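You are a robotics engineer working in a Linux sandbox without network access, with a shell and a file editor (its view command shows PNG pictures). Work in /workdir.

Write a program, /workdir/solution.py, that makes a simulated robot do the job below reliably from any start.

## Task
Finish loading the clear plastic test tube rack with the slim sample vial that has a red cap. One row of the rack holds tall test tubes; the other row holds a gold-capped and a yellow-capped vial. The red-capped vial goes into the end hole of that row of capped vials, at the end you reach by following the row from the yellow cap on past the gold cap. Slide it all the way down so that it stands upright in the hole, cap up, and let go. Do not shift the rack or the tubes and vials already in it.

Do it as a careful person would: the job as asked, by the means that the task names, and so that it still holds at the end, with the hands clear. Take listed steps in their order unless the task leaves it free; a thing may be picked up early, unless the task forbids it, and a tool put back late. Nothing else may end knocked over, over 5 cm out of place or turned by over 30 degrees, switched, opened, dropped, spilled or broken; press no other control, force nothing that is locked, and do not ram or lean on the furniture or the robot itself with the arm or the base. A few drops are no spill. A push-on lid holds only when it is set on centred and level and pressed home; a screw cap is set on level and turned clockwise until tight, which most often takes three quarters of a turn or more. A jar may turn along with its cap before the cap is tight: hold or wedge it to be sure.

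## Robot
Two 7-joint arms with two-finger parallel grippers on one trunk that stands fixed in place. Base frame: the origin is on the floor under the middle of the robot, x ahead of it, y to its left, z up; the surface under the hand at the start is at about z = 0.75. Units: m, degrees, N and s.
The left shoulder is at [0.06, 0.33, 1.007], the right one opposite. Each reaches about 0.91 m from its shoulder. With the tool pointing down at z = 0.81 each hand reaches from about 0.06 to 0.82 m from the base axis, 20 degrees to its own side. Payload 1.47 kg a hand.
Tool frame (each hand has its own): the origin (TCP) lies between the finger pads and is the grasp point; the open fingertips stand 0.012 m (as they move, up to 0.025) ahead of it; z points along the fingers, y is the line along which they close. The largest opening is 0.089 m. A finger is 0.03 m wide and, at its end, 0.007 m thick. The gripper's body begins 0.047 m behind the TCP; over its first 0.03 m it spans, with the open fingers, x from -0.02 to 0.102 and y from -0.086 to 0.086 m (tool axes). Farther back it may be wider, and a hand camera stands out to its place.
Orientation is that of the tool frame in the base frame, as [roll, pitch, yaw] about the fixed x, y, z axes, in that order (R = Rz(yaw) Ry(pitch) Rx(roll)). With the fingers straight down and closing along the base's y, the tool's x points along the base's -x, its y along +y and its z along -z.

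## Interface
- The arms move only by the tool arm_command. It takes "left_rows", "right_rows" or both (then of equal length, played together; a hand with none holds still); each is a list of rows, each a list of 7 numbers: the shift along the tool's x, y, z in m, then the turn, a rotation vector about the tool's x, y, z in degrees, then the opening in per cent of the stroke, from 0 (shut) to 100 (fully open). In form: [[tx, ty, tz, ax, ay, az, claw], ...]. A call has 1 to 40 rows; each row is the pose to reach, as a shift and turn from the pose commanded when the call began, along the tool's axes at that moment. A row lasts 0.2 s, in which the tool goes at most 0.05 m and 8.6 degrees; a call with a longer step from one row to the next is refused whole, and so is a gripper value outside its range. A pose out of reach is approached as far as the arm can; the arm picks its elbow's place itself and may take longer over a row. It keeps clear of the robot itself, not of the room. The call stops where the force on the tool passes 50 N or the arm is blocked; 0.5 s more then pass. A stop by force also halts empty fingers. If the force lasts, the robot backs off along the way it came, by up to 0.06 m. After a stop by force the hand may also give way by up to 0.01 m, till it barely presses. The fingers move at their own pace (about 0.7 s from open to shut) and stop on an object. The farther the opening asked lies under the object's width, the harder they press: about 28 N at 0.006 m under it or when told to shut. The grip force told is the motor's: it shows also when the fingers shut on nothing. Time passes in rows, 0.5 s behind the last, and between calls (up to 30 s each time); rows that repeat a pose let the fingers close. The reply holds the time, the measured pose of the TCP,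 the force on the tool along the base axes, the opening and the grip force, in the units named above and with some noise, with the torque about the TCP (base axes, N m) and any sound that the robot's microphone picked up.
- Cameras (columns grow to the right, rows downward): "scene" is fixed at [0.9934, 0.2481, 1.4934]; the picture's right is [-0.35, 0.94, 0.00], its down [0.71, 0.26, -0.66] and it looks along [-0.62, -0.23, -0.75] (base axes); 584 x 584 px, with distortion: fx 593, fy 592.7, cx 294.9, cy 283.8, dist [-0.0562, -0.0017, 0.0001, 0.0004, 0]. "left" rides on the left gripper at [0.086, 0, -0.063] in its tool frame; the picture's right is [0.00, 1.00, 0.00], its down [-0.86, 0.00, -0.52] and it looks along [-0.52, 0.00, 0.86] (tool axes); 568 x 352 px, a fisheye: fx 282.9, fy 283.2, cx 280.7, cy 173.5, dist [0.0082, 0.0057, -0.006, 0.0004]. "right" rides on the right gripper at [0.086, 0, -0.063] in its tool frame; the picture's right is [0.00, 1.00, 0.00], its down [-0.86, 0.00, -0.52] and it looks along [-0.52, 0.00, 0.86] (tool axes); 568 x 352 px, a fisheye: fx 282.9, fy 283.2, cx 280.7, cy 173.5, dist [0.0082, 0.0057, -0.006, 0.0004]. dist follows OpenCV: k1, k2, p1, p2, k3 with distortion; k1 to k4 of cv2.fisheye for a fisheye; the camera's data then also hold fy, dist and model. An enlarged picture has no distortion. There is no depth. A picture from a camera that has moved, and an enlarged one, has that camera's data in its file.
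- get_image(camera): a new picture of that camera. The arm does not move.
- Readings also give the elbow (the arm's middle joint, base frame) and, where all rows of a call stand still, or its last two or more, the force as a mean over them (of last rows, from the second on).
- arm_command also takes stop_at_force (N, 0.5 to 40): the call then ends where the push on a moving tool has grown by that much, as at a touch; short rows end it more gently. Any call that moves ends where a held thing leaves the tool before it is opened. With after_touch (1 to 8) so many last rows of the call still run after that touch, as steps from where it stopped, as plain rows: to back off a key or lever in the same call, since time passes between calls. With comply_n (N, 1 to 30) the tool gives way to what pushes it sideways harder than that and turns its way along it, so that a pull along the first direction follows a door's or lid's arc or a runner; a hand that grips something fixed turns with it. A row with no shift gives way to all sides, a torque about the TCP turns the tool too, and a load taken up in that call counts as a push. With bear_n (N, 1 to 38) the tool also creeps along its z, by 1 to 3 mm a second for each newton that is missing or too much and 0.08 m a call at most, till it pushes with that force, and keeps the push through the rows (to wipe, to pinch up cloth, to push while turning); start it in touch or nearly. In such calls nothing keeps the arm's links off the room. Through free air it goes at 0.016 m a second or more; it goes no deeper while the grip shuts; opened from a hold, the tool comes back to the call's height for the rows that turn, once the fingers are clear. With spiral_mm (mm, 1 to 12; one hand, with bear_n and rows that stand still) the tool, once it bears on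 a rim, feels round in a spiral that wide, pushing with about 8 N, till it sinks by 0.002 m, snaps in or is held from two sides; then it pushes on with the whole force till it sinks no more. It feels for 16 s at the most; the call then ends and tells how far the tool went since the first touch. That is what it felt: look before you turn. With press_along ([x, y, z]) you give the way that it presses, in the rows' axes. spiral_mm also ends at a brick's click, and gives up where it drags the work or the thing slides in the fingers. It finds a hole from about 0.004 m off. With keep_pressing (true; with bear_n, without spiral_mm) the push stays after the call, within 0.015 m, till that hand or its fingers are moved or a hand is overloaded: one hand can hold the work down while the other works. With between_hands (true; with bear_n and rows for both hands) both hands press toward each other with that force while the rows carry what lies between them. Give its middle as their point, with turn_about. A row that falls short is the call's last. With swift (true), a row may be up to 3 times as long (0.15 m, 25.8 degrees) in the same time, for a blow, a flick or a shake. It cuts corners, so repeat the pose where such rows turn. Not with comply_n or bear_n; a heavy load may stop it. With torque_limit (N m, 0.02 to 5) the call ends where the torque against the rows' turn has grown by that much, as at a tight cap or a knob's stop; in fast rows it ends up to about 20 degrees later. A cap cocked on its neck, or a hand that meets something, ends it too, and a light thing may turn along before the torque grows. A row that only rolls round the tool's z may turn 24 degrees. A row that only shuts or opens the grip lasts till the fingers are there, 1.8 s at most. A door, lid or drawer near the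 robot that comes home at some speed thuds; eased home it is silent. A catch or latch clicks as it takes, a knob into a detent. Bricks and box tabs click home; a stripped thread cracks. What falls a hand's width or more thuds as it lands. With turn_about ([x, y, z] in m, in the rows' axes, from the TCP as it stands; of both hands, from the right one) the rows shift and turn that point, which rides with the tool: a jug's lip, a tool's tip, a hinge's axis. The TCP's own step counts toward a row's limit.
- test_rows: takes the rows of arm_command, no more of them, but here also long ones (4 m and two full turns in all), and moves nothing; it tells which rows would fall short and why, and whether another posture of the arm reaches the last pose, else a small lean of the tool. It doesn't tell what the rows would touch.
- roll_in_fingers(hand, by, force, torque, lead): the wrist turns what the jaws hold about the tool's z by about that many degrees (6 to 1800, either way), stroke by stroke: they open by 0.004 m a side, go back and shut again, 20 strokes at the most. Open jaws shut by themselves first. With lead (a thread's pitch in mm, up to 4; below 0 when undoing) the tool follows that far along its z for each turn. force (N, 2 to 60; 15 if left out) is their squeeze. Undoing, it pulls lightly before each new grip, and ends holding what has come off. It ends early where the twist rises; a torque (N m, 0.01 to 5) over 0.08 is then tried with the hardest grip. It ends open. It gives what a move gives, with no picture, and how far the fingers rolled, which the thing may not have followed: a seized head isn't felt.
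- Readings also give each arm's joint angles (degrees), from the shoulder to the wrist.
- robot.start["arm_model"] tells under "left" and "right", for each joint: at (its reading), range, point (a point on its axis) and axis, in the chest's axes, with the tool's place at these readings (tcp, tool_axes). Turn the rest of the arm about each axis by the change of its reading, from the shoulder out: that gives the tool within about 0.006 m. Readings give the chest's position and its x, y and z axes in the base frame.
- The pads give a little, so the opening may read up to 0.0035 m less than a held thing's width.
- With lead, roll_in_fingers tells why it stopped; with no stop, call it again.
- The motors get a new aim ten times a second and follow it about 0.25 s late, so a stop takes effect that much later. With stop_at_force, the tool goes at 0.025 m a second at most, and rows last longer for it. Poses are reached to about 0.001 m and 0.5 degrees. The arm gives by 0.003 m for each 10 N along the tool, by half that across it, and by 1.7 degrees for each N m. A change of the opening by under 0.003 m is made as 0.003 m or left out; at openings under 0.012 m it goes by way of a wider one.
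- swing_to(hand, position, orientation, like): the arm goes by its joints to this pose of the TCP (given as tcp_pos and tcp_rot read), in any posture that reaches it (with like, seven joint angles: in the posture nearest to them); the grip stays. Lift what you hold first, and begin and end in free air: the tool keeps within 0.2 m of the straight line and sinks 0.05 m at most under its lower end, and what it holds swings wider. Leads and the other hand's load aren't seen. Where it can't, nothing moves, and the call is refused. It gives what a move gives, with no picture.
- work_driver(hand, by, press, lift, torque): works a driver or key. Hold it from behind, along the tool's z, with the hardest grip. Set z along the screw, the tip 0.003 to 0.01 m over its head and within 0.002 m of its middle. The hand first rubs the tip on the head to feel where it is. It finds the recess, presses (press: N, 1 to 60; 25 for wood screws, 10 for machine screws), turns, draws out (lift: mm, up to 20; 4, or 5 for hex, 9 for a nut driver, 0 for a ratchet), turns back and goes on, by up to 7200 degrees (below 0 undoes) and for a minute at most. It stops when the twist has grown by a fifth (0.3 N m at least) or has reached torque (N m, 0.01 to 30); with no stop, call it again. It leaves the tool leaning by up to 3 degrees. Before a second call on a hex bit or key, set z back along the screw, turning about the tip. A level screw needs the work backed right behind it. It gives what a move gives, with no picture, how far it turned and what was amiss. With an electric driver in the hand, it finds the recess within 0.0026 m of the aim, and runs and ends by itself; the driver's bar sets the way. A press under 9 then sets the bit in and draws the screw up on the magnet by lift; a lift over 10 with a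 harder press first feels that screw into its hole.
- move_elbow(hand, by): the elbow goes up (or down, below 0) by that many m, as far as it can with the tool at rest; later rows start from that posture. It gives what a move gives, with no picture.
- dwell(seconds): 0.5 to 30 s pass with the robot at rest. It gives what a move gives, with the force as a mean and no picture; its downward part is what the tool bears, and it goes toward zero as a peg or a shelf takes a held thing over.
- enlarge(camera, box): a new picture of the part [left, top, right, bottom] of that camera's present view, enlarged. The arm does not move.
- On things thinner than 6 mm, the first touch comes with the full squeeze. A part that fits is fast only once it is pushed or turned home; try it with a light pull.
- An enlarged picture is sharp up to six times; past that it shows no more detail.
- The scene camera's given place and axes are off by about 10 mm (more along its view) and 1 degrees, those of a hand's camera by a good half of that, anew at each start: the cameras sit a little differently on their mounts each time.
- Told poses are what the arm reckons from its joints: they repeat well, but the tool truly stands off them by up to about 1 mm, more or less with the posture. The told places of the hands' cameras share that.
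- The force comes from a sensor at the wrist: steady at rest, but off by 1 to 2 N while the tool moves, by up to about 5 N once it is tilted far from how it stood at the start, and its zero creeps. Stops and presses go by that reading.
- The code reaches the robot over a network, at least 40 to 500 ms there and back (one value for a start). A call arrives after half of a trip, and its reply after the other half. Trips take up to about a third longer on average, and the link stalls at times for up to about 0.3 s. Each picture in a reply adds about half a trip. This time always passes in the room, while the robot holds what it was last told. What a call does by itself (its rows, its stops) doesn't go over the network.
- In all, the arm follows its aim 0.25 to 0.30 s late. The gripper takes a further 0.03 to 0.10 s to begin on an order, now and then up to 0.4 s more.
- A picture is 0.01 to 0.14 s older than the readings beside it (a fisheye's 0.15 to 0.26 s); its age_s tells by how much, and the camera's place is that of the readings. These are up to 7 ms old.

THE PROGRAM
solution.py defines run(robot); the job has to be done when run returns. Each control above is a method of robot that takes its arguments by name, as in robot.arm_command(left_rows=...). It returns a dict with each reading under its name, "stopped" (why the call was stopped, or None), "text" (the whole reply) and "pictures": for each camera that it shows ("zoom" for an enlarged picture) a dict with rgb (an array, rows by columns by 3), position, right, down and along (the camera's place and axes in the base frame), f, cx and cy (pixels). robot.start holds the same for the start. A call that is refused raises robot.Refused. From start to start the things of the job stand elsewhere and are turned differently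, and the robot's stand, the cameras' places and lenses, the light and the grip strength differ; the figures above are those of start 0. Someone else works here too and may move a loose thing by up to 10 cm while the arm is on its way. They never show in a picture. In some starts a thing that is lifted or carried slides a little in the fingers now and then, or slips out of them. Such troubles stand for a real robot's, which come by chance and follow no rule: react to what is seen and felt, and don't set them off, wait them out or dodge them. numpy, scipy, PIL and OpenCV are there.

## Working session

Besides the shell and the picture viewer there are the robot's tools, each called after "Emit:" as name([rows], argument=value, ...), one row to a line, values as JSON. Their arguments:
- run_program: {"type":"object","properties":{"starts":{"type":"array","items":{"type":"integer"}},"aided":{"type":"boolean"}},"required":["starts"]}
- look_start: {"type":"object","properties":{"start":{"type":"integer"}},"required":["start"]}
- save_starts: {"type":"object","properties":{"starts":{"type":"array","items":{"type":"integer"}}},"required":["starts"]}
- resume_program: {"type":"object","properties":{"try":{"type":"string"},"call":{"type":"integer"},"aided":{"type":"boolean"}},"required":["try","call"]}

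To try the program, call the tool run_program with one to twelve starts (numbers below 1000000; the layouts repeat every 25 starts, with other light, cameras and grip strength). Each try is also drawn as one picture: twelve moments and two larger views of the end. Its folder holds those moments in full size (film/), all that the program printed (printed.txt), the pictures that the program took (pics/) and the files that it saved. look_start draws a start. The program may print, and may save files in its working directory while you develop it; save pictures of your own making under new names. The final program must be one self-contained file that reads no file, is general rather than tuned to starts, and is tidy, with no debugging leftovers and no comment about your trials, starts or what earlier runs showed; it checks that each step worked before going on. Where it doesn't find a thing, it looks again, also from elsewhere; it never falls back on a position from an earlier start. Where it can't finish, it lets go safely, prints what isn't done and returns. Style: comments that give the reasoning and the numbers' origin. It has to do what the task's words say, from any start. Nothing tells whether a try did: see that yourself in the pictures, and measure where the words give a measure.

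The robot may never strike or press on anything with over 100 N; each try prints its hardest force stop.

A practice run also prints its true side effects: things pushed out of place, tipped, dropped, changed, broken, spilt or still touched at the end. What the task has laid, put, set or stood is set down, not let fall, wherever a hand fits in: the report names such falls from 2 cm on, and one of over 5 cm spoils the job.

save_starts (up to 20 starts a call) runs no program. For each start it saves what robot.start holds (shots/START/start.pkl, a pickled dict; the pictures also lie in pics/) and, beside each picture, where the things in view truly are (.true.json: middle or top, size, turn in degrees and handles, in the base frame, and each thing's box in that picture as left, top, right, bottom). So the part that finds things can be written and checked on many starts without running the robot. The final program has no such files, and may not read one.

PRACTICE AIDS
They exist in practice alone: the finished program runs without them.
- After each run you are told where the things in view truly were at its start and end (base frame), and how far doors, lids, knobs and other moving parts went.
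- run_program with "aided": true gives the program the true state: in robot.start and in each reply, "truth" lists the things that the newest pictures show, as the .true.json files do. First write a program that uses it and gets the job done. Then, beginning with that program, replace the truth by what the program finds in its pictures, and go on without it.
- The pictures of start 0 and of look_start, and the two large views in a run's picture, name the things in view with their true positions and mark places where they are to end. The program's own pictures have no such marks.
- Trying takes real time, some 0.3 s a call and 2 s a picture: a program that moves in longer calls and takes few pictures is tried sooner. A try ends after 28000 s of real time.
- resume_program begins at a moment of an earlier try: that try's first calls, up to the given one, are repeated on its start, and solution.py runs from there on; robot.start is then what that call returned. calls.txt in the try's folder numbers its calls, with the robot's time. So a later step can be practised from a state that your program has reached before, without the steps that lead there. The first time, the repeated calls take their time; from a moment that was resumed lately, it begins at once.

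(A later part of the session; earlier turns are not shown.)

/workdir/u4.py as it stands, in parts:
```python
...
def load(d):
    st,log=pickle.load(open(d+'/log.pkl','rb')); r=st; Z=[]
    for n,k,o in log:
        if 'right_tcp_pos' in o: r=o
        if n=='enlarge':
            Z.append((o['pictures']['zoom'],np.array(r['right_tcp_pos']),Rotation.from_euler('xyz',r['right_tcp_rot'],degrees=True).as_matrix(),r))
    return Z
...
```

```bash
cd /workdir && sed -n 330,500p final.py
```

```text
    return (bars / (bars + 0.01)).mean(-1)


def fit_rings(view, rack, rings, reaches):
    """Move the rack till its rings lie on the nearest bright lines, sought within narrowing reaches."""
    change = np.zeros(6)
    doubt = np.array([0.01] * 3 + [np.radians(1)] * 3)
    for reach in reaches:
        offsets = np.linspace(-reach, reach, 41)
        local, pixels, step, bars = ring_bars(view, rack.moved(change), rings, offsets)
        peak = (bars * np.exp(-0.5 * (offsets / reach) ** 2)).argmax(-1)
        seen = (peak > 0) & (peak < len(offsets) - 1) & (bars.max(-1) > 0.008)  # above the grain
        local, step = local[seen], step[seen]
        pixels = pixels[seen] + step * offsets[peak[seen], None]
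        gauge = step / (step**2).sum(-1, keepdims=True)

        def misses(x):
            off = ((view.project(rack.moved(x).world(local)) - pixels) * gauge).sum(-1)
            return np.r_[off / (reach / 5), x / doubt]

        change = least_squares(misses, change, loss="cauchy", x_scale=doubt).x
    return rack.moved(change)


def fit_rack(view, rack, holes):
    """The rack's exact pose as one picture shows it, from a guess within about 3 mm at the rims."""
    rack = fit_rings(view, rack, rack.rims, (0.003, 0.0015, 0.0007))
    # The rims lie in a line and leave the lean about it open; the fainter holes settle that.
    rings = hole_rings(holes)
    leans = [rack.moved(np.r_[0, 0, 0, a * rack.axes[:, 0]]) for a in np.radians(np.linspace(-3, 3, 41))]
    rack = max(leans, key=lambda guess: ring_evidence(view, guess, rings).sum())
    return fit_rings(view, rack, np.vstack([rack.rims, rings]), (0.001, 0.0007, 0.0005))


def read_layout(sightings):
    """Which holes are empty and which is meant, from (view, rack) pairs. None if that is not clear."""
    tubes = tuple(sorted({column for _, seen in sightings for column in seen.tubes}))
    holes = replace(sightings[0][1], tubes=tubes).possible_holes
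    evidence = np.mean([ring_evidence(*sighting, hole_rings(holes)) for sighting in sightings], 0)
    empty = [hole for hole, seen in zip(holes, evidence.reshape(len(holes), -1).mean(1)) if seen > 0.4]

    def warmth(column):
        top = [column * PITCH, 0, GOLD_Z] + 0.003 * circle(12)
        colours = [[sample(view.rgb[..., k], view.project(seen.world(top))) for k in (1, 2)]
                   for view, seen in sightings]
        green, blue = np.median(colours, (0, 2))
        return 1 - blue / (green + 1)

    # Gold lacks blue, unlike the grey mat that shows through the plastic over the other holes.
    tints = {column: warmth(column) for column, row in holes if row == 0}
    gold = max(tints, key=tints.get)
    columns = [0, gold, *tubes, *(column for column, _ in empty)]
    # From the yellow cap (column 0) on past the gold cap to the end, which is sure if all columns show.
    target = max(columns) if gold > 0 else min(columns)
    empty = tuple(hole for hole in empty if hole != (gold, 0))
    clear = tints[gold] > np.median(list(tints.values())) + 0.12 and np.ptp(columns) == COLUMNS - 1
    return dict(tubes=tubes, empty=empty, target=target) if clear and (target, 0) in empty else None


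# ---------------------------------------------------------------------------------------- calibration

def calibrate(sightings):
    """The camera's mount for which all (view, rack) pairs show one rack, standing level on the table.

    Returns the mount, that rack and the worst miss. Each miss is divided by its expected size: the
    mount's as described, 1 mm for the table's height, 0.5 mm and 0.1 degrees for the arm's poses.
    """
    def misses(x):
        mount, origin, axes = x[:6], x[6:9], level(x[9])
        parts = [mount[:3] / 0.006, mount[3:] / np.radians(0.7), [(origin[2] - TABLE_Z) / 0.001]]
        for view, seen in sightings:
            place, looks = mounted(view.picture, mount)
            back = axes @ seen.axes.T
            parts += [(origin + back @ (view.place - seen.origin) - place) / 0.0005,
                      turn_of(back @ view.axes @ looks.T) / np.radians(0.1)]
        return np.concatenate(parts)

    last = sightings[-1][1]
    fit = least_squares(misses, np.r_[np.zeros(6), last.origin, bearing(last.axes[:, 0])], x_scale="jac")
    return fit.x[:6], replace(last, origin=fit.x[6:9], axes=level(fit.x[9])), abs(fit.fun).max()


# ---------------------------------------------------------------------------------------- the vial

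@dataclass
class Cap:
    place: np.ndarray  # its middle
    yaw: float  # of a flat if the vial stands, of the long axis if it lies
    lying: bool


def red_spots(view):
    """Bright red patches of about the cap's size, reddest first, as (place if it stands, mask)."""
    count, labels, stats, middles = cv2.connectedComponentsWithStats((view.redness > 0.6).astype(np.uint8))
    found = []
    for i in range(1, count):
        ray = view.rays(middles[i])
        if ray[2] > -0.2:  # not toward the table
            continue
        place = view.reach(ray, TABLE_Z + CAP_Z)
        area = stats[i, cv2.CC_STAT_AREA] * (np.linalg.norm(place - view.place) / view.focal[0]) ** 2
        if 40e-6 < area < 900e-6:  # the top alone has 190 square mm; it may be partly hidden
            mask = labels == i
            redness = np.percentile(view.redness[mask], 70)
            if redness > 0.63 and np.percentile(view.rgb[mask][:, 0], 70) > 80:
                found.append((redness, place, mask))
    return [spot[1:] for spot in sorted(found, key=lambda spot: -spot[0])]


def outline_planes(view, mask):
    """Outward normals of 72 planes through the camera that touch the outline of a red patch."""
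    _, parts = cv2.connectedComponents((view.crimson > 0.42).astype(np.uint8))
    whole = (parts == np.bincount(parts[mask]).argmax()).astype(np.uint8)
    rays = view.rays(cv2.convexHull(cv2.findNonZero(whole))[:, 0].astype(float))
    sight = unit(rays.mean(0))
    side = unit(np.cross(view.axes[:, 1], sight))
    ways = circle(72) @ np.array([side, np.cross(sight, side), sight])
    extent = (rays @ ways.T / (rays @ sight)[:, None]).max(0)
    return unit(ways - extent[:, None] * sight)


def fit_cap(view, mask, guess):
    """The cap whose outline is this red patch; None if the patch has another shape or size."""
    normals = outline_planes(view, mask)
    for lying, order, height in ((False, [0, 1, 2], CAP_Z), (True, [2, 1, 0], CAP_HALF[0])):
        def gaps(x):
            """How far the block stands out beyond each plane, in tenths of a mm."""
            ways = (normals @ level(x[3]))[:, order]
            extent = abs(ways) @ (CAP_HALF - CAP_ROUND) + np.linalg.norm(ways * CAP_ROUND, axis=1)
            return (normals @ (x[:3] - view.place) + extent) / 0.0001

        place = view.reach(guess - view.place, TABLE_Z + height)
        fits = [least_squares(gaps, np.r_[place, yaw], loss="soft_l1", x_scale=[0.001] * 3 + [5])
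                for yaw in range(0, 180 if lying else 90, 30)]
        fit = min(fits, key=lambda each: each.cost)
        # The outline must match within 0.3 mm, and its size must put the cap at the height it can have:
        # within 15 mm, which takes in a vial on the rack's floor.
        if np.sqrt(np.mean(fit.fun**2)) < 3 and abs(fit.x[2] - TABLE_Z - height) < 0.015:
            return Cap(fit.x[:3], fit.x[3], lying)
    return None


def lying_heading(view, cap):
    """The heading from the foot to the cap of a lying vial: the glass shows as lines along one side."""
    def lines(heading):
        along, aside = np.arange(-0.07, -0.015, 0.001), np.arange(-0.008, 0.008, 0.0003)
        profile = np.median(view.strip(view.whiteness, cap.place, level(heading), along, aside), 0)
        return abs(np.diff(profile)).sum()

    return max((cap.yaw, cap.yaw + 180), key=lines)


def cap_marks(view, top, axes):
    """The held cap's back, front, right and left edge, as they seem to lie in the plane of its top.

    top is the middle of that plane, axes are ahead, left and up. None if no cap shows there.
    """
    cell = 0.00005
    ahead, aside = np.arange(-0.022, 0.026, cell), np.arange(-0.011, 0.011, cell)

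    def lengthwise(image):
        return view.strip(image, top, axes, ahead, aside[abs(aside) < 0.0025]).mean(1)

    def peak(values, places, middle, reach):
        near = np.flatnonzero(abs(places - middle) < reach)
        i = near[values[near].argmax()]
        window = slice(max(i - 3, 0), i + 4)
        return np.average(places[window], weights=np.maximum(values[window] - values[i] / 2, 1e-9))

    runs, count = ndimage.label(ndimage.binary_closing(lengthwise(view.crimson) > 0.33, np.ones(25)))
    red = ahead[runs == 1 + np.bincount(runs)[1:].argmax()] if count else []
```

```bash
cd /workdir && sed -n 500,668p final.py; cat kin.py
```

```text
    red = ahead[runs == 1 + np.bincount(runs)[1:].argmax()] if count else []
    if len(red) * cell < 0.01:
        return None
    rise, green_rise = (ndimage.gaussian_filter1d(lengthwise(view.rgb @ np.float32(mix)), 2, order=1)
                        for mix in ([1, -2, 1], [0, 1, 0]))
    # The back bevel lies in shade, where the red fades slowly; the step in green marks the edge there.
    back = peak(0.15 * rise - green_rise, ahead, red[0], 0.0009)
    front = peak(-rise, ahead, red[-1], 0.0005)
    # The pads mirror the red, so the sides are found by the dark grooves between the bevels and the pads.
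    across = view.strip(view.rgb[..., 0], top, axes, back + np.arange(0.002, 0.009, cell), aside).mean(0)
    grooves = ndimage.gaussian_filter1d(np.log(across + 10), 3, order=2)
    # They are sought as a pair, since the pads' outer edges, 1.5 mm farther out, are dark lines too.
    right, left = aside[:, None], aside[None]
    fits = (abs(left - right - 0.0126) < 0.0012) & (abs(left + right) < 0.005)
    pairs = np.minimum(grooves[:, None], grooves[None]) * fits
    sides = aside[list(np.unravel_index(pairs.argmax(), pairs.shape))]
    return np.array([back, front, *(peak(grooves, aside, side, 0.0002) for side in sides)])


def slide_of(marks, first, eye):
    """How far the cap's top went ahead and up in the fingers, and how far it leans ahead (radians).

    The pads allow no other motion. marks and first are cap_marks now and at the grasp, and eye is the
    camera's place ahead of and over the top. The seeming width tells the height; the front edge, being
    the cap's lower one, tells the lean.
    """
    change = np.r_[(marks - first)[:2], np.diff((marks - first)[2:])]
    if abs(change[:2]).max() < 0.00012:  # what a change of light and background does to the edges
        return np.zeros(3)
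    ways = circle(72)[:, :2]
    side_view = np.sign(ways) * (CAP_HALF - CAP_ROUND)[1:] + ways * CAP_ROUND[1:] - [0, CAP_HALF[2]]

    def predict(x):
        ahead, up = (side_view @ turn(x[2] * UP)[:2, :2] + x[:2]).T
        seen = eye[0] + (ahead - eye[0]) * eye[1] / (eye[1] - up)
        return np.array([seen.min(), seen.max(), (first[3] - first[2]) * eye[1] / (eye[1] - x[1])])

    def misses(x):
        # Edges are good to about a pixel; of the slides that fit, the smallest is taken.
        off = predict(x) - predict(np.zeros(3)) - change
        return np.r_[off / [0.00005, 0.00005, 0.0001], x / [0.005, 0.005, 0.05]]

    return least_squares(misses, np.zeros(3), x_scale=[0.001, 0.001, 0.01]).x


# ---------------------------------------------------------------------------------------- the arm

class Arm:
    """One arm, moved to poses in the base frame. place and axes are the pose last commanded."""

    def __init__(self, robot, hand):
        self.robot, self.hand = robot, hand
        self.reading = robot.start
        self.place, self.axes = self.pose
        self.claw = 100.0

    @property
    def pose(self):
        axes = Rotation.from_euler("xyz", self.reading[f"{self.hand}_tcp_rot"], degrees=True).as_matrix()
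        return np.array(self.reading[f"{self.hand}_tcp_pos"]), axes

    @property
    def width(self):
        return self.reading[f"{self.hand}_gripper_width"]

    @property
    def holding(self):
        """Told to shut, and stopped at about the cap's 13.7 mm; the pads may give by 3.5 mm."""
        return self.claw == 0 and 0.01 < self.width < 0.017

    def arrived(self, place, axes):
        """Whether the last call ended at this pose, within twice the arm's stated precision."""
        now = self.pose
        there = (not self.reading["stopped"] and np.linalg.norm(now[0] - place) < 0.002
                 and np.linalg.norm(turn_of(now[1] @ axes.T)) < np.radians(1))
        self.place, self.axes = (place, axes) if there else now
        return there

    def move(self, place, axes=None, step=0.02, **options):
        """Go straight to a pose, by at most step and 7 degrees a row; tell whether it was reached."""
        axes = self.axes if axes is None else axes
        way = np.r_[self.axes.T @ (place - self.place), np.degrees(turn_of(self.axes.T @ axes))]
        count = int(np.clip(np.ceil(max(np.linalg.norm(way[:3]) / step, np.linalg.norm(way[3:]) / 7)), 1, 40))
        rows = [[*(way * i / count).tolist(), self.claw] for i in range(1, count + 1)]
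        self.reading = self.robot.arm_command(**{f"{self.hand}_rows": rows}, **options)
        return self.arrived(place, axes)

    def go(self, place, axes=None, **options):
        """A move that has to arrive."""
        if not self.move(place, axes, **options):
            raise Retry(self.reading["stopped"] or "the arm fell short of its aim")

    def swing(self, place, axes):
        """Go to a pose high over the table, arriving in the good posture if the joints find a way."""
        angles = Rotation.from_matrix(axes).as_euler("xyz", degrees=True).tolist()
        try:
            self.reading = self.robot.swing_to(
                hand=self.hand, position=place.tolist(), orientation=angles, like=POSTURE)
        except self.robot.Refused:
            return self.move(place, axes)
        return self.arrived(place, axes)

    def grip(self, width):
        self.claw = 100 * width / STROKE
        self.reading = self.robot.arm_command(**{f"{self.hand}_rows": [[0] * 6 + [self.claw]]})


# ---------------------------------------------------------------------------------------- the job

class Job:
    def __init__(self, robot):
        self.robot = robot
        self.arm = Arm(robot, "right")
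        self.lens = robot.start["pictures"]["right"]
        self.eye_axes = self.arm.axes.T @ View(self.lens).axes  # in the tool frame
        self.mount = np.zeros(6)
        self.rack = None  # None while its place is unknown
        self.layout = None
        self.last_seen = None  # where the vial last was
        self.home = None  # where it last stood on the table
        self.grasp = None  # the cap's top and axes in the camera's frame, and its marks, when it was taken
        self.vial = None  # the held vial's foot and axis in the tool frame
        self.way = []  # the foot's places and the hand's headings since the vial left the table

    # Looking

    def hand_view(self, picture):
        """A picture's told place can be 2 mm off the told TCP, which the fingers go by: tie it to that."""
        place, axes = self.arm.pose
        return View({**picture, "position": place + axes @ EYE}, self.mount)

    def look(self, camera):
        picture = self.robot.get_image(camera=camera)["pictures"][camera]
        return self.hand_view(picture) if camera == "right" else View(picture)

    def zoom(self, points, margin):
        """An enlarged picture from the hand, of some points with a margin round them."""
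        eye = dict(zip(("right", "down", "along"), (self.arm.axes @ self.eye_axes).T))
        view = self.hand_view({**self.lens, **eye})
        pixels = view.project(np.reshape(points, (-1, 1, 3)) + margin * circle(8)).reshape(-1, 2)
        size = np.array(view.rgb.shape[1::-1])
        low, high = np.clip(pixels.min(0), 0, size), np.clip(pixels.max(0), 0, size)
        half = np.clip((high - low).max() / 2, size[0] / 12, size[1] / 2)  # six times at the most
        middle = np.clip((low + high) / 2, half, size - half)
        box = np.r_[middle - half, middle + half].astype(int).tolist()
        return self.hand_view(self.robot.enlarge(camera="right", box=box)["pictures"]["zoom"])

    def hover(self, place):
        """Bring the empty hand over a place, or as near as it easily reaches, its camera looking down."""
        way = (place - SHOULDER)[:2]
        over = SHOULDER[:2] + unit(way) * np.clip(np.linalg.norm(way), 0.35, 0.75)
        return self.arm.swing(np.r_[over, TRAVEL_Z], hand_axes(easy_heading(place), TILT))

    def find_rack(self):
        rack = spot_rack(self.look("scene"), [0.6, 0], 0.45)
        for place in SWEEP:
            if rack is None and self.hover(place):
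                rack = spot_rack(self.look("right"), place, 0.3)
        if rack is None:
            raise Retry("the rack is nowhere to be seen")
        return rack

    def sight_rack(self, rack, tilt, roll):
        """Look at the rack from above with the hand at these angles; (view, rack) as uncalibrated."""
        middle = np.r_[rack.world([np.mean(rack.tubes) * PITCH, ROW_GAP / 3, 0])[:2], TABLE_Z + 0.127]
        axes = hand_axes(bearing(middle - SHOULDER), tilt, roll)
        sight = axes @ self.eye_axes[:, 2]
        # With the camera 0.2 m over the rims the rack fills the picture and the TCP is at travel height.
        if not self.arm.swing(middle + sight * 0.225 / sight[2] - axes @ EYE, axes):
import pickle, numpy as np
from scipy.spatial.transform import Rotation as Rot
from scipy.optimize import least_squares
S=pickle.load(open('/workdir/shots/0/start.pkl','rb'))
def fk(q,hand='right',all_=False):
    m=S['arm_model'][hand]
    R=np.eye(3);t=np.zeros(3);pts=[]
    for i in range(7):
        p=R@np.array(m['point'][i])+t; a=R@np.array(m['axis'][i]); a/=np.linalg.norm(a)
        pts.append(p+[0,0,1.007])
        Q=Rot.from_rotvec(a*np.radians(q[i]-m['at'][i])).as_matrix()
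        R=Q@R; t=Q@(t-p)+p
    P=R@np.array(m['tcp'])+t+[0,0,1.007]; A=R@np.array(m['tool_axes']).T
    return (P,A,pts) if all_ else (P,A)
def ori(az,tilt):
    # fingers point along heading az, tilt from straight down; camera on the lower side
    return (Rot.from_euler('z',az,degrees=True)*Rot.from_euler('y',-tilt,degrees=True)*Rot.from_euler('y',180,degrees=True)).as_matrix()
def ik(P,A,q0=None,hand='right'):
    m=S['arm_model'][hand]
    q0=np.array(m['at'] if q0 is None else q0); rg=np.array(m['range'])
    def r(q):
        p,a=fk(q,hand)
        return np.r_[(p-P)*1000,Rot.from_matrix(a@A.T).as_rotvec()*300,(q-q0)*1e-3]
    s=least_squares(r,q0,bounds=(rg[:,0]+2,rg[:,1]-2))
    return s.x,np.linalg.norm(s.fun[:6])
if __name__=='__main__':
    np.set_printoptions(precision=0,suppress=True,linewidth=150)
    print(np.round(ori(0,0),2),np.round(ori(0,45),2)*100)
    for h in [(0.774,0.09),(0.724,-0.01)]:
      for z in (0.85,0.95):
        for tilt in (30,35,40,45,50):
            for az in (30,45,55,65):
                q,e=ik(np.array([*h,z]),ori(az,tilt))
                print(h,z,tilt,az,round(e,1),q)
```

```bash
cd /workdir && grep -A1 REFUSED runs/*/notes.txt | cut -c1-200 | head -40; ls runs | tail -12; cat runs/014_start205/printed.txt; grep -v "^cap_marks\|^slide_of" runs/014_start205/notes.txt | sed -n 24,120p | cut -c1-170
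```

```text
runs/008_start102/notes.txt:  REFUSED swing_to it found no way there; nothing moved
runs/008_start102/notes.txt-held 0.014 [-0.06  0.01  0.02  0.04] [0. 0. 0.] foot [384.99 -38.27 851.51] up [-0.01  0.02] TRUE [0.383, -0.039, 0.89] 136.000 1 [0.85, 0.929]
--
runs/009_start1014/notes.txt:  REFUSED swing_to it found no way there; nothing moved
runs/009_start1014/notes.txt-held 0.014 [-0.4   0.01 -0.04  0.03] [-0.25  0.71 -1.08] foot [388.03 -71.48 849.38] up [-0.5   0.98]
--
runs/013_start202/notes.txt:  REFUSED swing_to it found no way there; nothing moved
runs/013_start202/notes.txt-  #43 arm_c 76.800 [0.5692, 0.0061, 0.999] [ 33  58  12  21 -16 116  -8] [0.2, 0.2, 0.1] 0.030  
--
runs/013_start202/notes.txt:  REFUSED swing_to it found no way there; nothing moved
runs/013_start202/notes.txt-  #51 arm_c 88.300 [0.5675, 0.0059, 0.9987] [ 34  58  10  22 -13 116  -9] [0.1, 0.4, 0.1] 0.030  
--
runs/013_start202/notes.txt:  REFUSED swing_to it found no way there; nothing moved
runs/013_start202/notes.txt-  #59 arm_c 99.600 [0.5679, 0.0057, 0.999] [ 34  56   8  25 -11 114  -9] [0.2, 0.1, 0.3] 0.030  
--
runs/013_start202/notes.txt:  REFUSED swing_to it found no way there; nothing moved
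runs/013_start202/notes.txt-  #67 arm_c 111.500 [0.5678, 0.0056, 0.9989] [ 34  58   8  22 -12 116  -9] [-0.1, 0.5, 0.3] 0.030  
--
runs/013_start202/notes.txt:  REFUSED swing_to it found no way there; nothing moved
runs/013_start202/notes.txt-  #75 arm_c 122.800 [0.5676, 0.0054, 0.9991] [ 34  58   7  23 -11 115 -10] [-0.1, 0.3, 0.1] 0.030  
--
runs/013_start202/notes.txt:  REFUSED swing_to it found no way there; nothing moved
runs/013_start202/notes.txt-  #83 arm_c 134.200 [0.5678, 0.0062, 0.9991] [ 33  57  10  24 -14 115  -8] [0.4, 0.3, 0.0] 0.030  
--
runs/013_start202/notes.txt:  REFUSED swing_to it found no way there; nothing moved
runs/013_start202/notes.txt-  #91 arm_c 145.700 [0.5681, 0.0057, 0.9998] [ 34  58  10  22 -13 115  -9] [-0.1, 0.4, 0.3] 0.030  
--
runs/013_start202/notes.txt:  REFUSED swing_to it found no way there; nothing moved
runs/013_start202/notes.txt-  #99 arm_c 157.700 [0.5678, 0.0057, 0.9987] [ 34  56   7  25 -11 114  -9] [0.1, 0.7, 0.1] 0.030  
--
runs/013_start202/notes.txt:  REFUSED swing_to it found no way there; nothing moved
runs/013_start202/notes.txt-  #107 arm_c 169.100 [0.567, 0.0056, 0.9991] [ 34  58  10  21 -14 116  -9] [-0.2, 0.3, 0.1] 0.030  
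--
runs/014_start205/notes.txt:  REFUSED swing_to it found no way there; nothing moved
runs/014_start205/notes.txt-  #78 arm_c 151.600 [0.5512, -0.038, 1.0315] [ -15   75  102  120 -136  131  105] [0.4, -2.7, -2.2] 0.013  
--
runs/014_start206/notes.txt:  REFUSED swing_to it found no way there; nothing moved
runs/014_start206/notes.txt-  #55 arm_c 92.500 [0.3709, 0.0491, 1.0312] [  16   85  107  118 -143  162  110] [-0.5, -0.6, -0.2] 0.014  
--
runs/014_start207/notes.txt:  REFUSED swing_to it found no way there; nothing moved
012_start201
012_start202
012_start203
013_start200
013_start202
013_start204
013_start205
014_start202
014_start204
014_start205
014_start206
014_start207
FAULT ('drop', 0.2, 0)
Beginning again: the cap is no longer between the fingers.
Done: the red-capped vial stands in the end hole, and the rack is where it was.
  #29 arm_c 57.200 [0.6908, -0.0858, 0.9507] [ 31  27  -4  92 -38  44  76] [0.1, -1.8, -1.1] 0.000  
  #30 arm_c 60.200 [0.6921, -0.0922, 0.9508] [-20  29  42 104  -5  23 -27] [-0.3, -2.0, -0.7] 0.000  
  #32 arm_c 62.100 [0.692, -0.0918, 0.9508] [-20  29  42 104  -5  23 -27] [-0.5, -1.9, -0.3] 0.024  
  #33 arm_c 64.500 [0.6721, -0.1114, 1.0222] [-28  20  50 104   3  32 -31] [-0.2, -2.0, -0.5] 0.024  
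  #34 arm_c 65.800 [0.6716, -0.1123, 0.9996] [-28  21  49 107   2  28 -32] [-0.4, -1.8, -0.3] 0.024  
  #35 arm_c 67.200 [0.6714, -0.1123, 0.9994] [-28  21  49 107   2  28 -32] [-0.5, -2.0, 0.0] 0.050  
  #36 swing 69.900 [0.6965, -0.0883, 0.9999] [ 10  22  18  95 -40  40  58] [0.2, -1.9, -0.8] 0.050  
  #40 swing 72.500 [0.6545, -0.1449, 0.9995] [ 13  15  13 103 -42  48  77] [0.6, -2.1, -1.2] 0.050  
fit_cap 42 [ 616.76 -161.93  757.3 ] 105.948 True
fit_cap 43 [ 616.85 -162.03  758.6 ] 106.139 True
lying_heading 44 286.139
  #45 arm_c 75.500 [0.6548, -0.1451, 0.9997] [ 13  15  13 102 -42  49  78] [0.3, -1.9, -1.1] 0.030  
  #46 swing 77.400 [0.6168, -0.1622, 1.0188] [18 21 -2 81  1 78 90] [-0.1, 0.1, -0.5] 0.030  
  #47 arm_c 80.100 [0.6173, -0.1627, 0.8451] [ 8 31  3 97 22 57 71] [-0.5, -0.2, 0.4] 0.030  
  #48 arm_c 83.200 [0.6172, -0.1627, 0.7905] [ 8 36  4 98 23 50 68] [-0.5, -0.3, 0.6] 0.030  
  #49 arm_c 87.000 [0.6171, -0.1626, 0.7781] [ 8 37  4 98 24 49 68] [-0.7, -0.2, 0.9] 0.030 stopped in row 15 (right hand): the force on the tool changed by as much as wa
  #50 arm_c 88.000 [0.6166, -0.1627, 0.7804] [ 8 37  4 98 24 49 68] [-0.5, 0.0, 0.4] 0.030  
  #51 arm_c 89.200 [0.6166, -0.1626, 0.7805] [ 8 37  4 98 24 49 68] [-0.4, -0.1, 0.3] 0.022  
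  #52 arm_c 90.600 [0.6166, -0.1626, 0.7805] [ 8 37  4 98 24 49 68] [-0.6, -0.3, 0.3] 0.013  
  #53 arm_c 92.200 [0.6165, -0.1627, 0.8404] [ 8 31  3 97 22 56 71] [-0.4, -0.1, 0.4] 0.013  
  #54 arm_c 94.900 [0.6165, -0.1627, 1.0193] [18 21 -2 81  1 78 90] [0.1, 0.1, -0.4] 0.013  
  #55 swing 97.400 [0.5507, -0.0364, 1.0315] [ 49  10   2 115 -80  69 121] [0.1, -2.8, -1.9] 0.013  
  #56 arm_c 98.400 [0.5509, -0.0366, 1.0314] [ 49  10   2 115 -80  69 121] [0.3, -2.9, -1.9] 0.013  
  #57 arm_c 107.000 [0.5514, -0.036, 0.8376] [ 54  32  -3 115 -88  65 145] [0.0, -2.5, -1.8] 0.013  
  #58 arm_c 112.000 [0.5511, -0.0357, 0.8187] [ 54  35  -3 114 -89  65 147] [-0.1, -2.4, -0.8] 0.013  
lower 58 [ -0.1    0.66 -12.96]
  #59 arm_c 113.200 [0.5512, -0.0361, 0.8173] [ 54  35  -3 114 -89  65 147] [0.1, -2.9, -2.1] 0.024  
  #60 arm_c 115.500 [0.509, -0.016, 0.8647] [ 57  27   0 118 -84  70 143] [-0.1, -2.7, -2.2] 0.024  
  #61 arm_c 117.800 [0.5086, -0.0149, 1.0003] [ 56  11   1 118 -78  73 127] [0.3, -3.1, -2.1] 0.024  
  #62 arm_c 119.200 [0.5087, -0.015, 1.0003] [ 56  11   1 118 -78  73 127] [0.2, -3.0, -2.0] 0.050  
  #63 swing 121.000 [0.5729, -0.0465, 0.9998] [ 40  11  -1 106 -40  54  86] [0.2, -1.9, -1.2] 0.050  
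fit_cap 65 [571.1  -22.92 753.75] -28.750 True
fit_cap 66 [571.19 -22.98 753.95] -28.629 True
lying_heading 67 151.371
  #68 arm_c 123.900 [0.5727, -0.0464, 0.9999] [ 40  11  -1 106 -40  54  86] [0.3, -2.0, -1.1] 0.030  
  #69 swing 128.200 [0.5711, -0.0235, 1.0199] [-14  69 107  81 -84 111 -83] [0.4, -0.9, -0.4] 0.030  
  #70 arm_c 130.800 [0.5708, -0.0225, 0.8458] [-20  80  94 100 -99  98 -72] [0.0, -1.0, -0.7] 0.030  
  #71 arm_c 133.800 [0.5704, -0.0228, 0.7901] [ -20   83   88  101 -103   94  -71] [0.4, -1.1, -0.6] 0.030  
  #72 arm_c 137.700 [0.5708, -0.0222, 0.7784] [ -20   84   87  101 -104   93  -70] [0.4, -1.2, 0.0] 0.030 stopped in row 16 (right hand): the force on the tool changed by
  #73 arm_c 138.700 [0.5708, -0.0231, 0.7805] [ -20   84   87  101 -103   93  -70] [0.4, -1.3, -0.5] 0.030  
  #74 arm_c 139.900 [0.5708, -0.0225, 0.7807] [ -20   84   87  101 -103   93  -70] [0.4, -1.4, -0.8] 0.022  
  #75 arm_c 141.100 [0.5707, -0.0225, 0.7807] [ -20   84   87  101 -103   93  -70] [0.3, -1.4, -0.6] 0.014  
  #76 arm_c 142.700 [0.571, -0.0234, 0.8403] [-20  79  92 100 -98  97 -72] [0.2, -1.1, -0.8] 0.014  
  #77 arm_c 145.300 [0.5708, -0.0238, 1.0199] [-14  68 106  80 -83 111 -84] [0.2, -0.6, -0.4] 0.014  
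  REFUSED swing_to it found no way there; nothing moved
  #78 arm_c 151.600 [0.5512, -0.038, 1.0315] [ -15   75  102  120 -136  131  105] [0.4, -2.7, -2.2] 0.013  
  #79 arm_c 152.600 [0.5511, -0.0379, 1.0315] [ -15   75  102  120 -136  130  105] [0.4, -2.5, -2.1] 0.013  
  #80 arm_c 161.200 [0.5515, -0.0374, 0.838] [ -13   85   81  121 -146  125  120] [0.2, -2.6, -2.0] 0.013  
  #81 arm_c 163.900 [0.5514, -0.0373, 0.8318] [ -13   85   80  121 -147  125  121] [-0.1, -2.6, -1.2] 0.013 stopped in row 9 (right hand): the force on the tool changed b
lower 81 [ 0.66 -0.66  0.05]
  #82 arm_c 165.100 [0.5513, -0.0373, 0.8318] [ -13   85   80  121 -147  125  121] [-0.1, -2.8, -1.9] 0.024  
  #83 arm_c 167.300 [0.5088, -0.0163, 0.8794] [  -9   84   87  124 -142  133  120] [0.2, -2.6, -1.6] 0.024  
  #84 arm_c 169.500 [0.5091, -0.0167, 0.9999] [ -10   77  100  122 -135  136  111] [0.1, -2.7, -1.9] 0.024  
  #85 arm_c 170.900 [0.5091, -0.0166, 0.9997] [ -10   77  100  122 -135  136  111] [0.0, -2.9, -1.6] 0.050  
  #86 swing 174.100 [0.573, -0.0466, 1.0002] [ 36  11   3 106 -40  55  87] [0.3, -1.8, -1.1] 0.050  
fit_cap 88 [574.39 -47.18 833.15] 64.033 False
seated 88 False [-199.71  -37.19   -4.77]
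  #89 arm_c 175.900 [0.573, -0.0467, 0.9999] [ 36  11   3 106 -41  55  87] [0.2, -1.4, -1.0] 0.050  
  #90 arm_c 177.200 [0.5693, -0.0441, 0.9646] [ 36  13   3 109 -43  51  91] [0.4, -2.2, -1.0] 0.050  
fit_cap 91 [574.32 -46.84 832.41] -25.904 False
  #92 arm_c 181.400 [0.5684, -0.0441, 0.8902] [ 36  19   2 113 -50  43  99] [0.4, -1.9, -1.1] 0.050  
fit_cap 93 [573.86 -47.24 832.04] 64.012 False
  #94 arm_c 184.400 [0.5683, -0.0443, 0.8448] [ 37  23   0 113 -54  39 105] [0.3, -1.7, -0.8] 0.050  
fit_cap 95 [573.75 -47.25 831.24] -25.994 False
  #96 arm_c 186.100 [0.5681, -0.0445, 0.8448] [ 37  23   0 114 -54  39 105] [0.2, -1.6, -0.9] 0.022  
  #97 arm_c 187.300 [0.5681, -0.0445, 0.8448] [ 37  23   0 114 -54  39 105] [0.3, -1.7, -1.0] 0.013  
  #99 arm_c 189.600 [0.5686, -0.0446, 0.9453] [ 36  14   3 110 -45  48  93] [0.3, -1.8, -1.4] 0.013  
  #101 arm_c 192.200 [0.6904, -0.0851, 0.9521] [ 28  27   0  92 -40  45  77] [0.3, -1.7, -0.8] 0.013  
  #102 arm_c 195.200 [0.6913, -0.0925, 0.9511] [-22  30  45 104  -9  23 -24] [-0.4, -2.4, -0.7] 0.013  
check_rack 104 [772.62  -9.76 756.33]
  #105 arm_c 198.000 [0.7686, -0.0146, 0.951] [ -1  48  34  72 -16  35 -18] [-0.3, -2.0, -0.4] 0.013  
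  #106 arm_c 199.400 [0.768, -0.0142, 0.9242] [ -1  49  33  73 -16  32 -18] [-0.7, -2.3, -0.8] 0.013  
check_rack 107 [773.93  -9.66 756.79]
  #109 arm_c 201.600 [0.7691, -0.0143, 0.9144] [  0  50  33  74 -16  30 -18] [-0.7, -2.3, -0.6] 0.013  
  #110 arm_c 204.800 [0.769, -0.0142, 0.8578] [  0  54  31  75 -18  24 -18] [-0.3, -1.8, -0.8] 0.013  
  #111 arm_c 207.500 [0.7692, -0.014, 0.8517] [  1  55  31  75 -18  24 -18] [-0.4, -2.0, 0.5] 0.013 stopped in row 10 (right hand): the force on the tool changed by as mu
lower 111 [-0.04 -0.09  0.24]
  #113 arm_c 209.200 [0.7692, -0.014, 0.8516] [  1  55  31  75 -18  24 -18] [-0.4, -2.0, -0.5] 0.024  
  #114 arm_c 211.600 [0.7487, -0.0351, 0.9225] [ -5  44  35  83 -15  28 -19] [-0.4, -2.2, -0.4] 0.024  
  #115 arm_c 213.200 [0.7486, -0.0346, 0.9999] [ -5  40  37  77 -12  37 -19] [-0.6, -2.0, -0.7] 0.024  
check_rack 116 [773.9   -9.88 756.76]
fit_cap 117 [773.5   -9.88 836.4 ] 44.738 False
seated 117 True [-0.4  -0.   -1.36]
```

```bash
cd /workdir && cat pk.py; ls runs/014_start205 runs/014_start205/film; python pk.py 3 014_start205:41,42,43,44,64,67
```

```text
import pickle,sys
from PIL import Image,ImageDraw
ims=[]
for a in sys.argv[2:]:
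    d,ii=a.split(':'); st,log=pickle.load(open('runs/'+d+'/log.pkl','rb'))
    for i in ii.split(','):
        n,k,o=log[int(i)-1]
        if not o.get('pictures'): print(d,i,n,'no picture'); continue
        p=list(o['pictures'].values())[0]; im=Image.fromarray(p['rgb']); im.thumbnail((400,400)); ImageDraw.Draw(im).text((3,3),d[4:]+':'+i,fill=(0,255,0)); ims.append(im)
c=int(sys.argv[1]); W=Image.new('RGB',(400*c,400*((len(ims)+c-1)//c)))
for k,i in enumerate(ims): W.paste(i,(k%c*400,k//c*400))
W.save('pics/m1.png')
runs/014_start205:
calls.txt
film
film.png
log.pkl
notes.txt
pics
printed.txt
solution.py

runs/014_start205/film:
00_0s.png
01_21s.png
02_31s.png
03_50s.png
04_65s.png
05_77s.png
06_89s.png
07_113s.png
08_128s.png
09_161s.png
10_181s.png
11_214s.png
```

View /workdir/pics/m1.png

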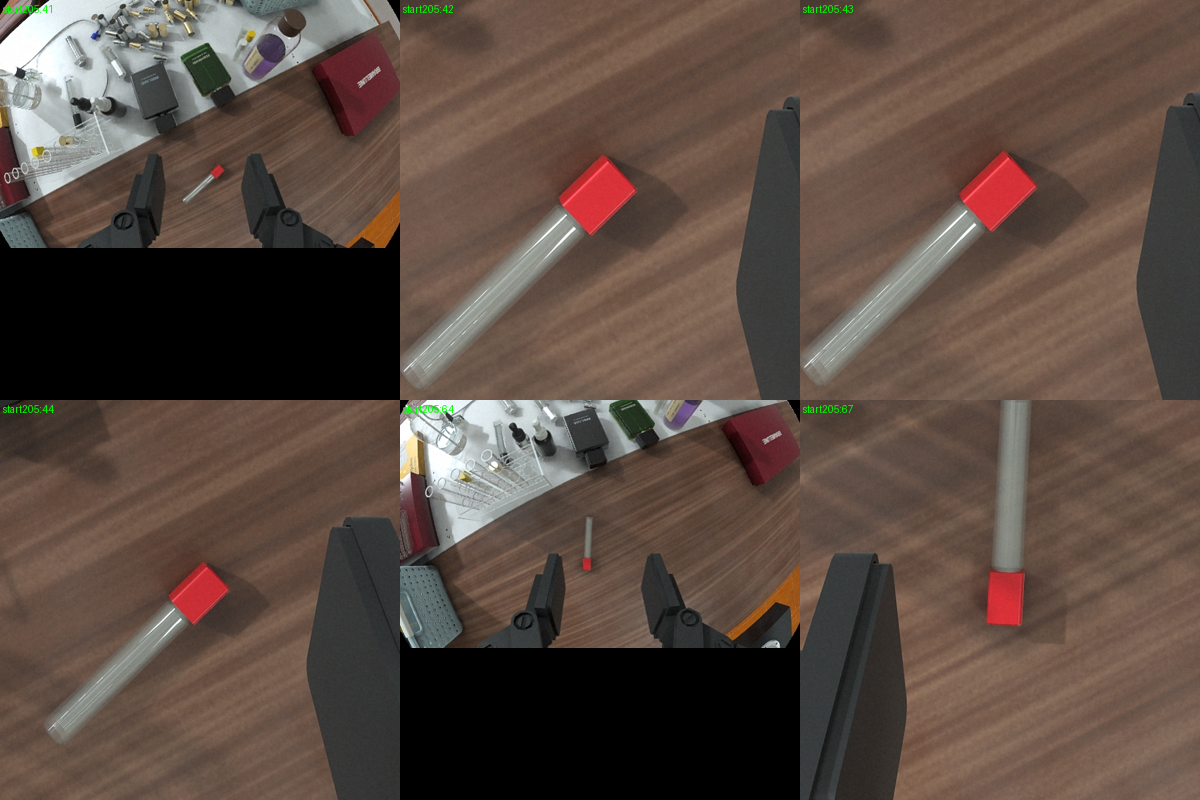

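View /workdir/runs/014_start205/film/07_113s.png

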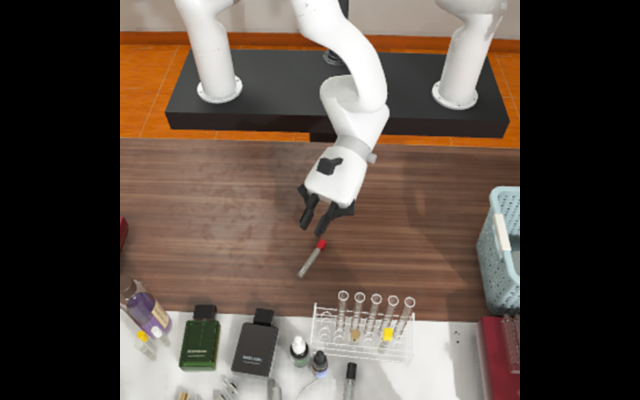

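```bash
cd /workdir && sed -n 46,60p runs/014_start205/calls.txt | cut -c1-150; python - <<'E'
import pickle
st,log=pickle.load(open('runs/014_start205/log.pkl','rb'))
calls=[(n,k) for n,k,o in log[49:58]]
src='''import pickle
CALLS=%r
def run(robot):
    log=[]
    for n,k in CALLS:
        o=getattr(robot,n)(**k)
        print(n,o["right_tcp_pos"],o["right_force"],o["right_gripper_width"],o["right_gripper_force"],[ (t) for t in o.get("truth",[]) if "red" in str(t)][:1])
        log.append((n,k,dict(robot.get_image(camera="right"))))
    pickle.dump((None,log),open("log.pkl","wb"))
'''%calls
open('solution.py','w').write(src)
E
```

```text
46 77.4 s swing_to
47 80.1 s arm_command
48 83.2 s arm_command
49 87.0 s arm_command
50 88.0 s arm_command
51 89.2 s arm_command
52 90.6 s arm_command
53 92.2 s arm_command
54 94.9 s arm_command
55 97.4 s swing_to
56 98.4 s arm_command
57 107.0 s arm_command
58 112.0 s arm_command
59 113.2 s arm_command
60 115.5 s arm_command
```

Emit:
resume_program(try="014_start205", call=49, aided=true)

```text
start 205: the program ran to its end; ended at 116 s after 18 calls; force stops 0; side effects: rack vial red/cap is still touched; picture: runs/015_start205/film.png
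truly, at the start (base frame, m): red-capped sample vial middle [0.572, -0.046, 0.789], turned 45.0 degrees; front left rack hole top [0.774, -0.01, 0.757], turned 86.0 degrees; square sample cap middle [0.572, -0.046, 0.831], turned 45.0 degrees; toner cap middle [0.751, -0.314, 0.918], turned 178.0 degrees; toner bottle middle [0.751, -0.314, 0.835], turned 178.0 degrees; flacon cap middle [0.729, -0.229, 0.764], turned 93.0 degrees; flacon cap middle [0.733, -0.121, 0.764], turned 84.0 degrees; sample cap middle [0.783, -0.289, 0.815], turned 90.0 degrees
truly, at the end (base frame, m): red-capped sample vial middle [0.6, -0.059, 0.786], turned 156.0 degrees; front left rack hole top [0.774, -0.01, 0.757], turned 86.0 degrees; square sample cap middle [0.579, -0.05, 0.821], turned 156.0 degrees; test tube middle [0.746, 0.017, 0.832], turned 90.0 degrees; flacon cap middle [0.733, -0.121, 0.764], turned 84.0 degrees; test tube middle [0.748, 0.042, 0.832], turned 90.0 degrees; test tube middle [0.75, 0.067, 0.832], turned 90.0 degrees; test tube rack middle [0.763, 0.054, 0.786], turned 86.0 degrees; test tube middle [0.752, 0.092, 0.832], turned 90.0 degrees; wide sample cap middle [0.777, 0.04, 0.82], turned 90.0 degrees; gold-capped sample vial middle [0.777, 0.04, 0.787], turned 90.0 degrees; dropper cap middle [0.797, -0.05, 0.806], turned 125.0 degrees; dropper bottle middle [0.797, -0.05, 0.785], turned 125.0 degrees; test tube middle [0.753, 0.117, 0.832], turned 90.0 degrees; yellow-capped sample vial middle [0.781, 0.09, 0.798], turned 86.0 degrees; square sample cap middle [0.781, 0.09, 0.842], turned 86.0 degrees
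truly, parts that move: silver button slides from 0 (shut) to 3 (open) mm: -0 at the start, -0 to -0 on the way, -0 at the end
arm_command [0.6167, -0.1629, 0.7804] [-0.5, 0.3, 0.3] 0.0299 0.0 [{'name': 'red-capped sample vial', 'centre': [0.605, -0.122, 0.757], 'size': [0.013, 0.013, 0.079], 'yaw': 106.0, 'tilt': 90, 'foot_top_z': [0.75, 0.763]}]
arm_command [0.6168, -0.1628, 0.7806] [-0.7, -0.2, 0.3] 0.0221 0.0 [{'name': 'red-capped sample vial', 'centre': [0.605, -0.122, 0.757], 'size': [0.013, 0.013, 0.079], 'yaw': 106.0, 'tilt': 90, 'foot_top_z': [0.75, 0.763]}]
arm_command [0.6168, -0.1628, 0.7806] [-0.5, 0.0, 0.3] 0.0135 27.8 [{'name': 'red-capped sample vial', 'centre': [0.605, -0.122, 0.757], 'size': [0.013, 0.013, 0.079], 'yaw': 99.0, 'tilt': 90, 'foot_top_z': [0.75, 0.763]}]
arm_command [0.6165, -0.1626, 0.8407] [-0.6, -0.3, 0.0] 0.014 27.7 [{'name': 'red-capped sample vial', 'centre': [0.609, -0.13, 0.787], 'size': [0.013, 0.013, 0.079], 'yaw': 112.0, 'tilt': 57, 'foot_top_z': [0.76, 0.814]}]
arm_command [0.6165, -0.1626, 1.0201] [-0.1, -0.4, -0.7] 0.014 27.8 [{'name': 'red-capped sample vial', 'centre': [0.614, -0.149, 0.959], 'size': [0.013, 0.013, 0.079], 'yaw': 110.0, 'tilt': 38, 'foot_top_z': [0.924, 0.994]}]
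swing_to [0.5509, -0.0367, 1.0319] [0.0, -2.7, -2.1] 0.0135 27.5 [{'name': 'red-capped sample vial', 'centre': [0.599, -0.059, 0.999], 'size': [0.013, 0.013, 0.079], 'yaw': 157.0, 'tilt': 32, 'foot_top_z': [0.963, 1.036]}]
arm_command [0.5511, -0.0369, 1.0318] [0.0, -3.0, -2.4] 0.0135 28.4 [{'name': 'red-capped sample vial', 'centre': [0.599, -0.059, 0.999], 'size': [0.013, 0.013, 0.079], 'yaw': 157.0, 'tilt': 32, 'foot_top_z': [0.962, 1.036]}]
arm_command [0.5515, -0.0362, 0.8381] [0.3, -2.7, -2.2] 0.0135 28.1 [{'name': 'red-capped sample vial', 'centre': [0.6, -0.058, 0.806], 'size': [0.013, 0.013, 0.079], 'yaw': 157.0, 'tilt': 32, 'foot_top_z': [0.769, 0.842]}]
arm_command [0.5513, -0.0368, 0.8185] [-0.1, -2.5, -1.1] 0.0135 27.8 [{'name': 'red-capped sample vial', 'centre': [0.6, -0.059, 0.786], 'size': [0.013, 0.013, 0.079], 'yaw': 156.0, 'tilt': 33, 'foot_top_z': [0.749, 0.823]}]
```

```bash
cd /workdir && python - <<'E'
import pickle
from PIL import Image
_,log=pickle.load(open('runs/015_start205/log.pkl','rb'))
W=Image.new('RGB',(1200,1200))
for k,i in enumerate([0,1,2,3,4,5]):
    im=Image.fromarray(log[i][2]['pictures']['right']['rgb']).crop((200,130,360,290)).resize((400,400),Image.LANCZOS)
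    W.paste(im,(k%3*400,k//3*400))
W.crop((0,0,1200,800)).save('pics/m1.png')
E
```

```text
(no output)
```

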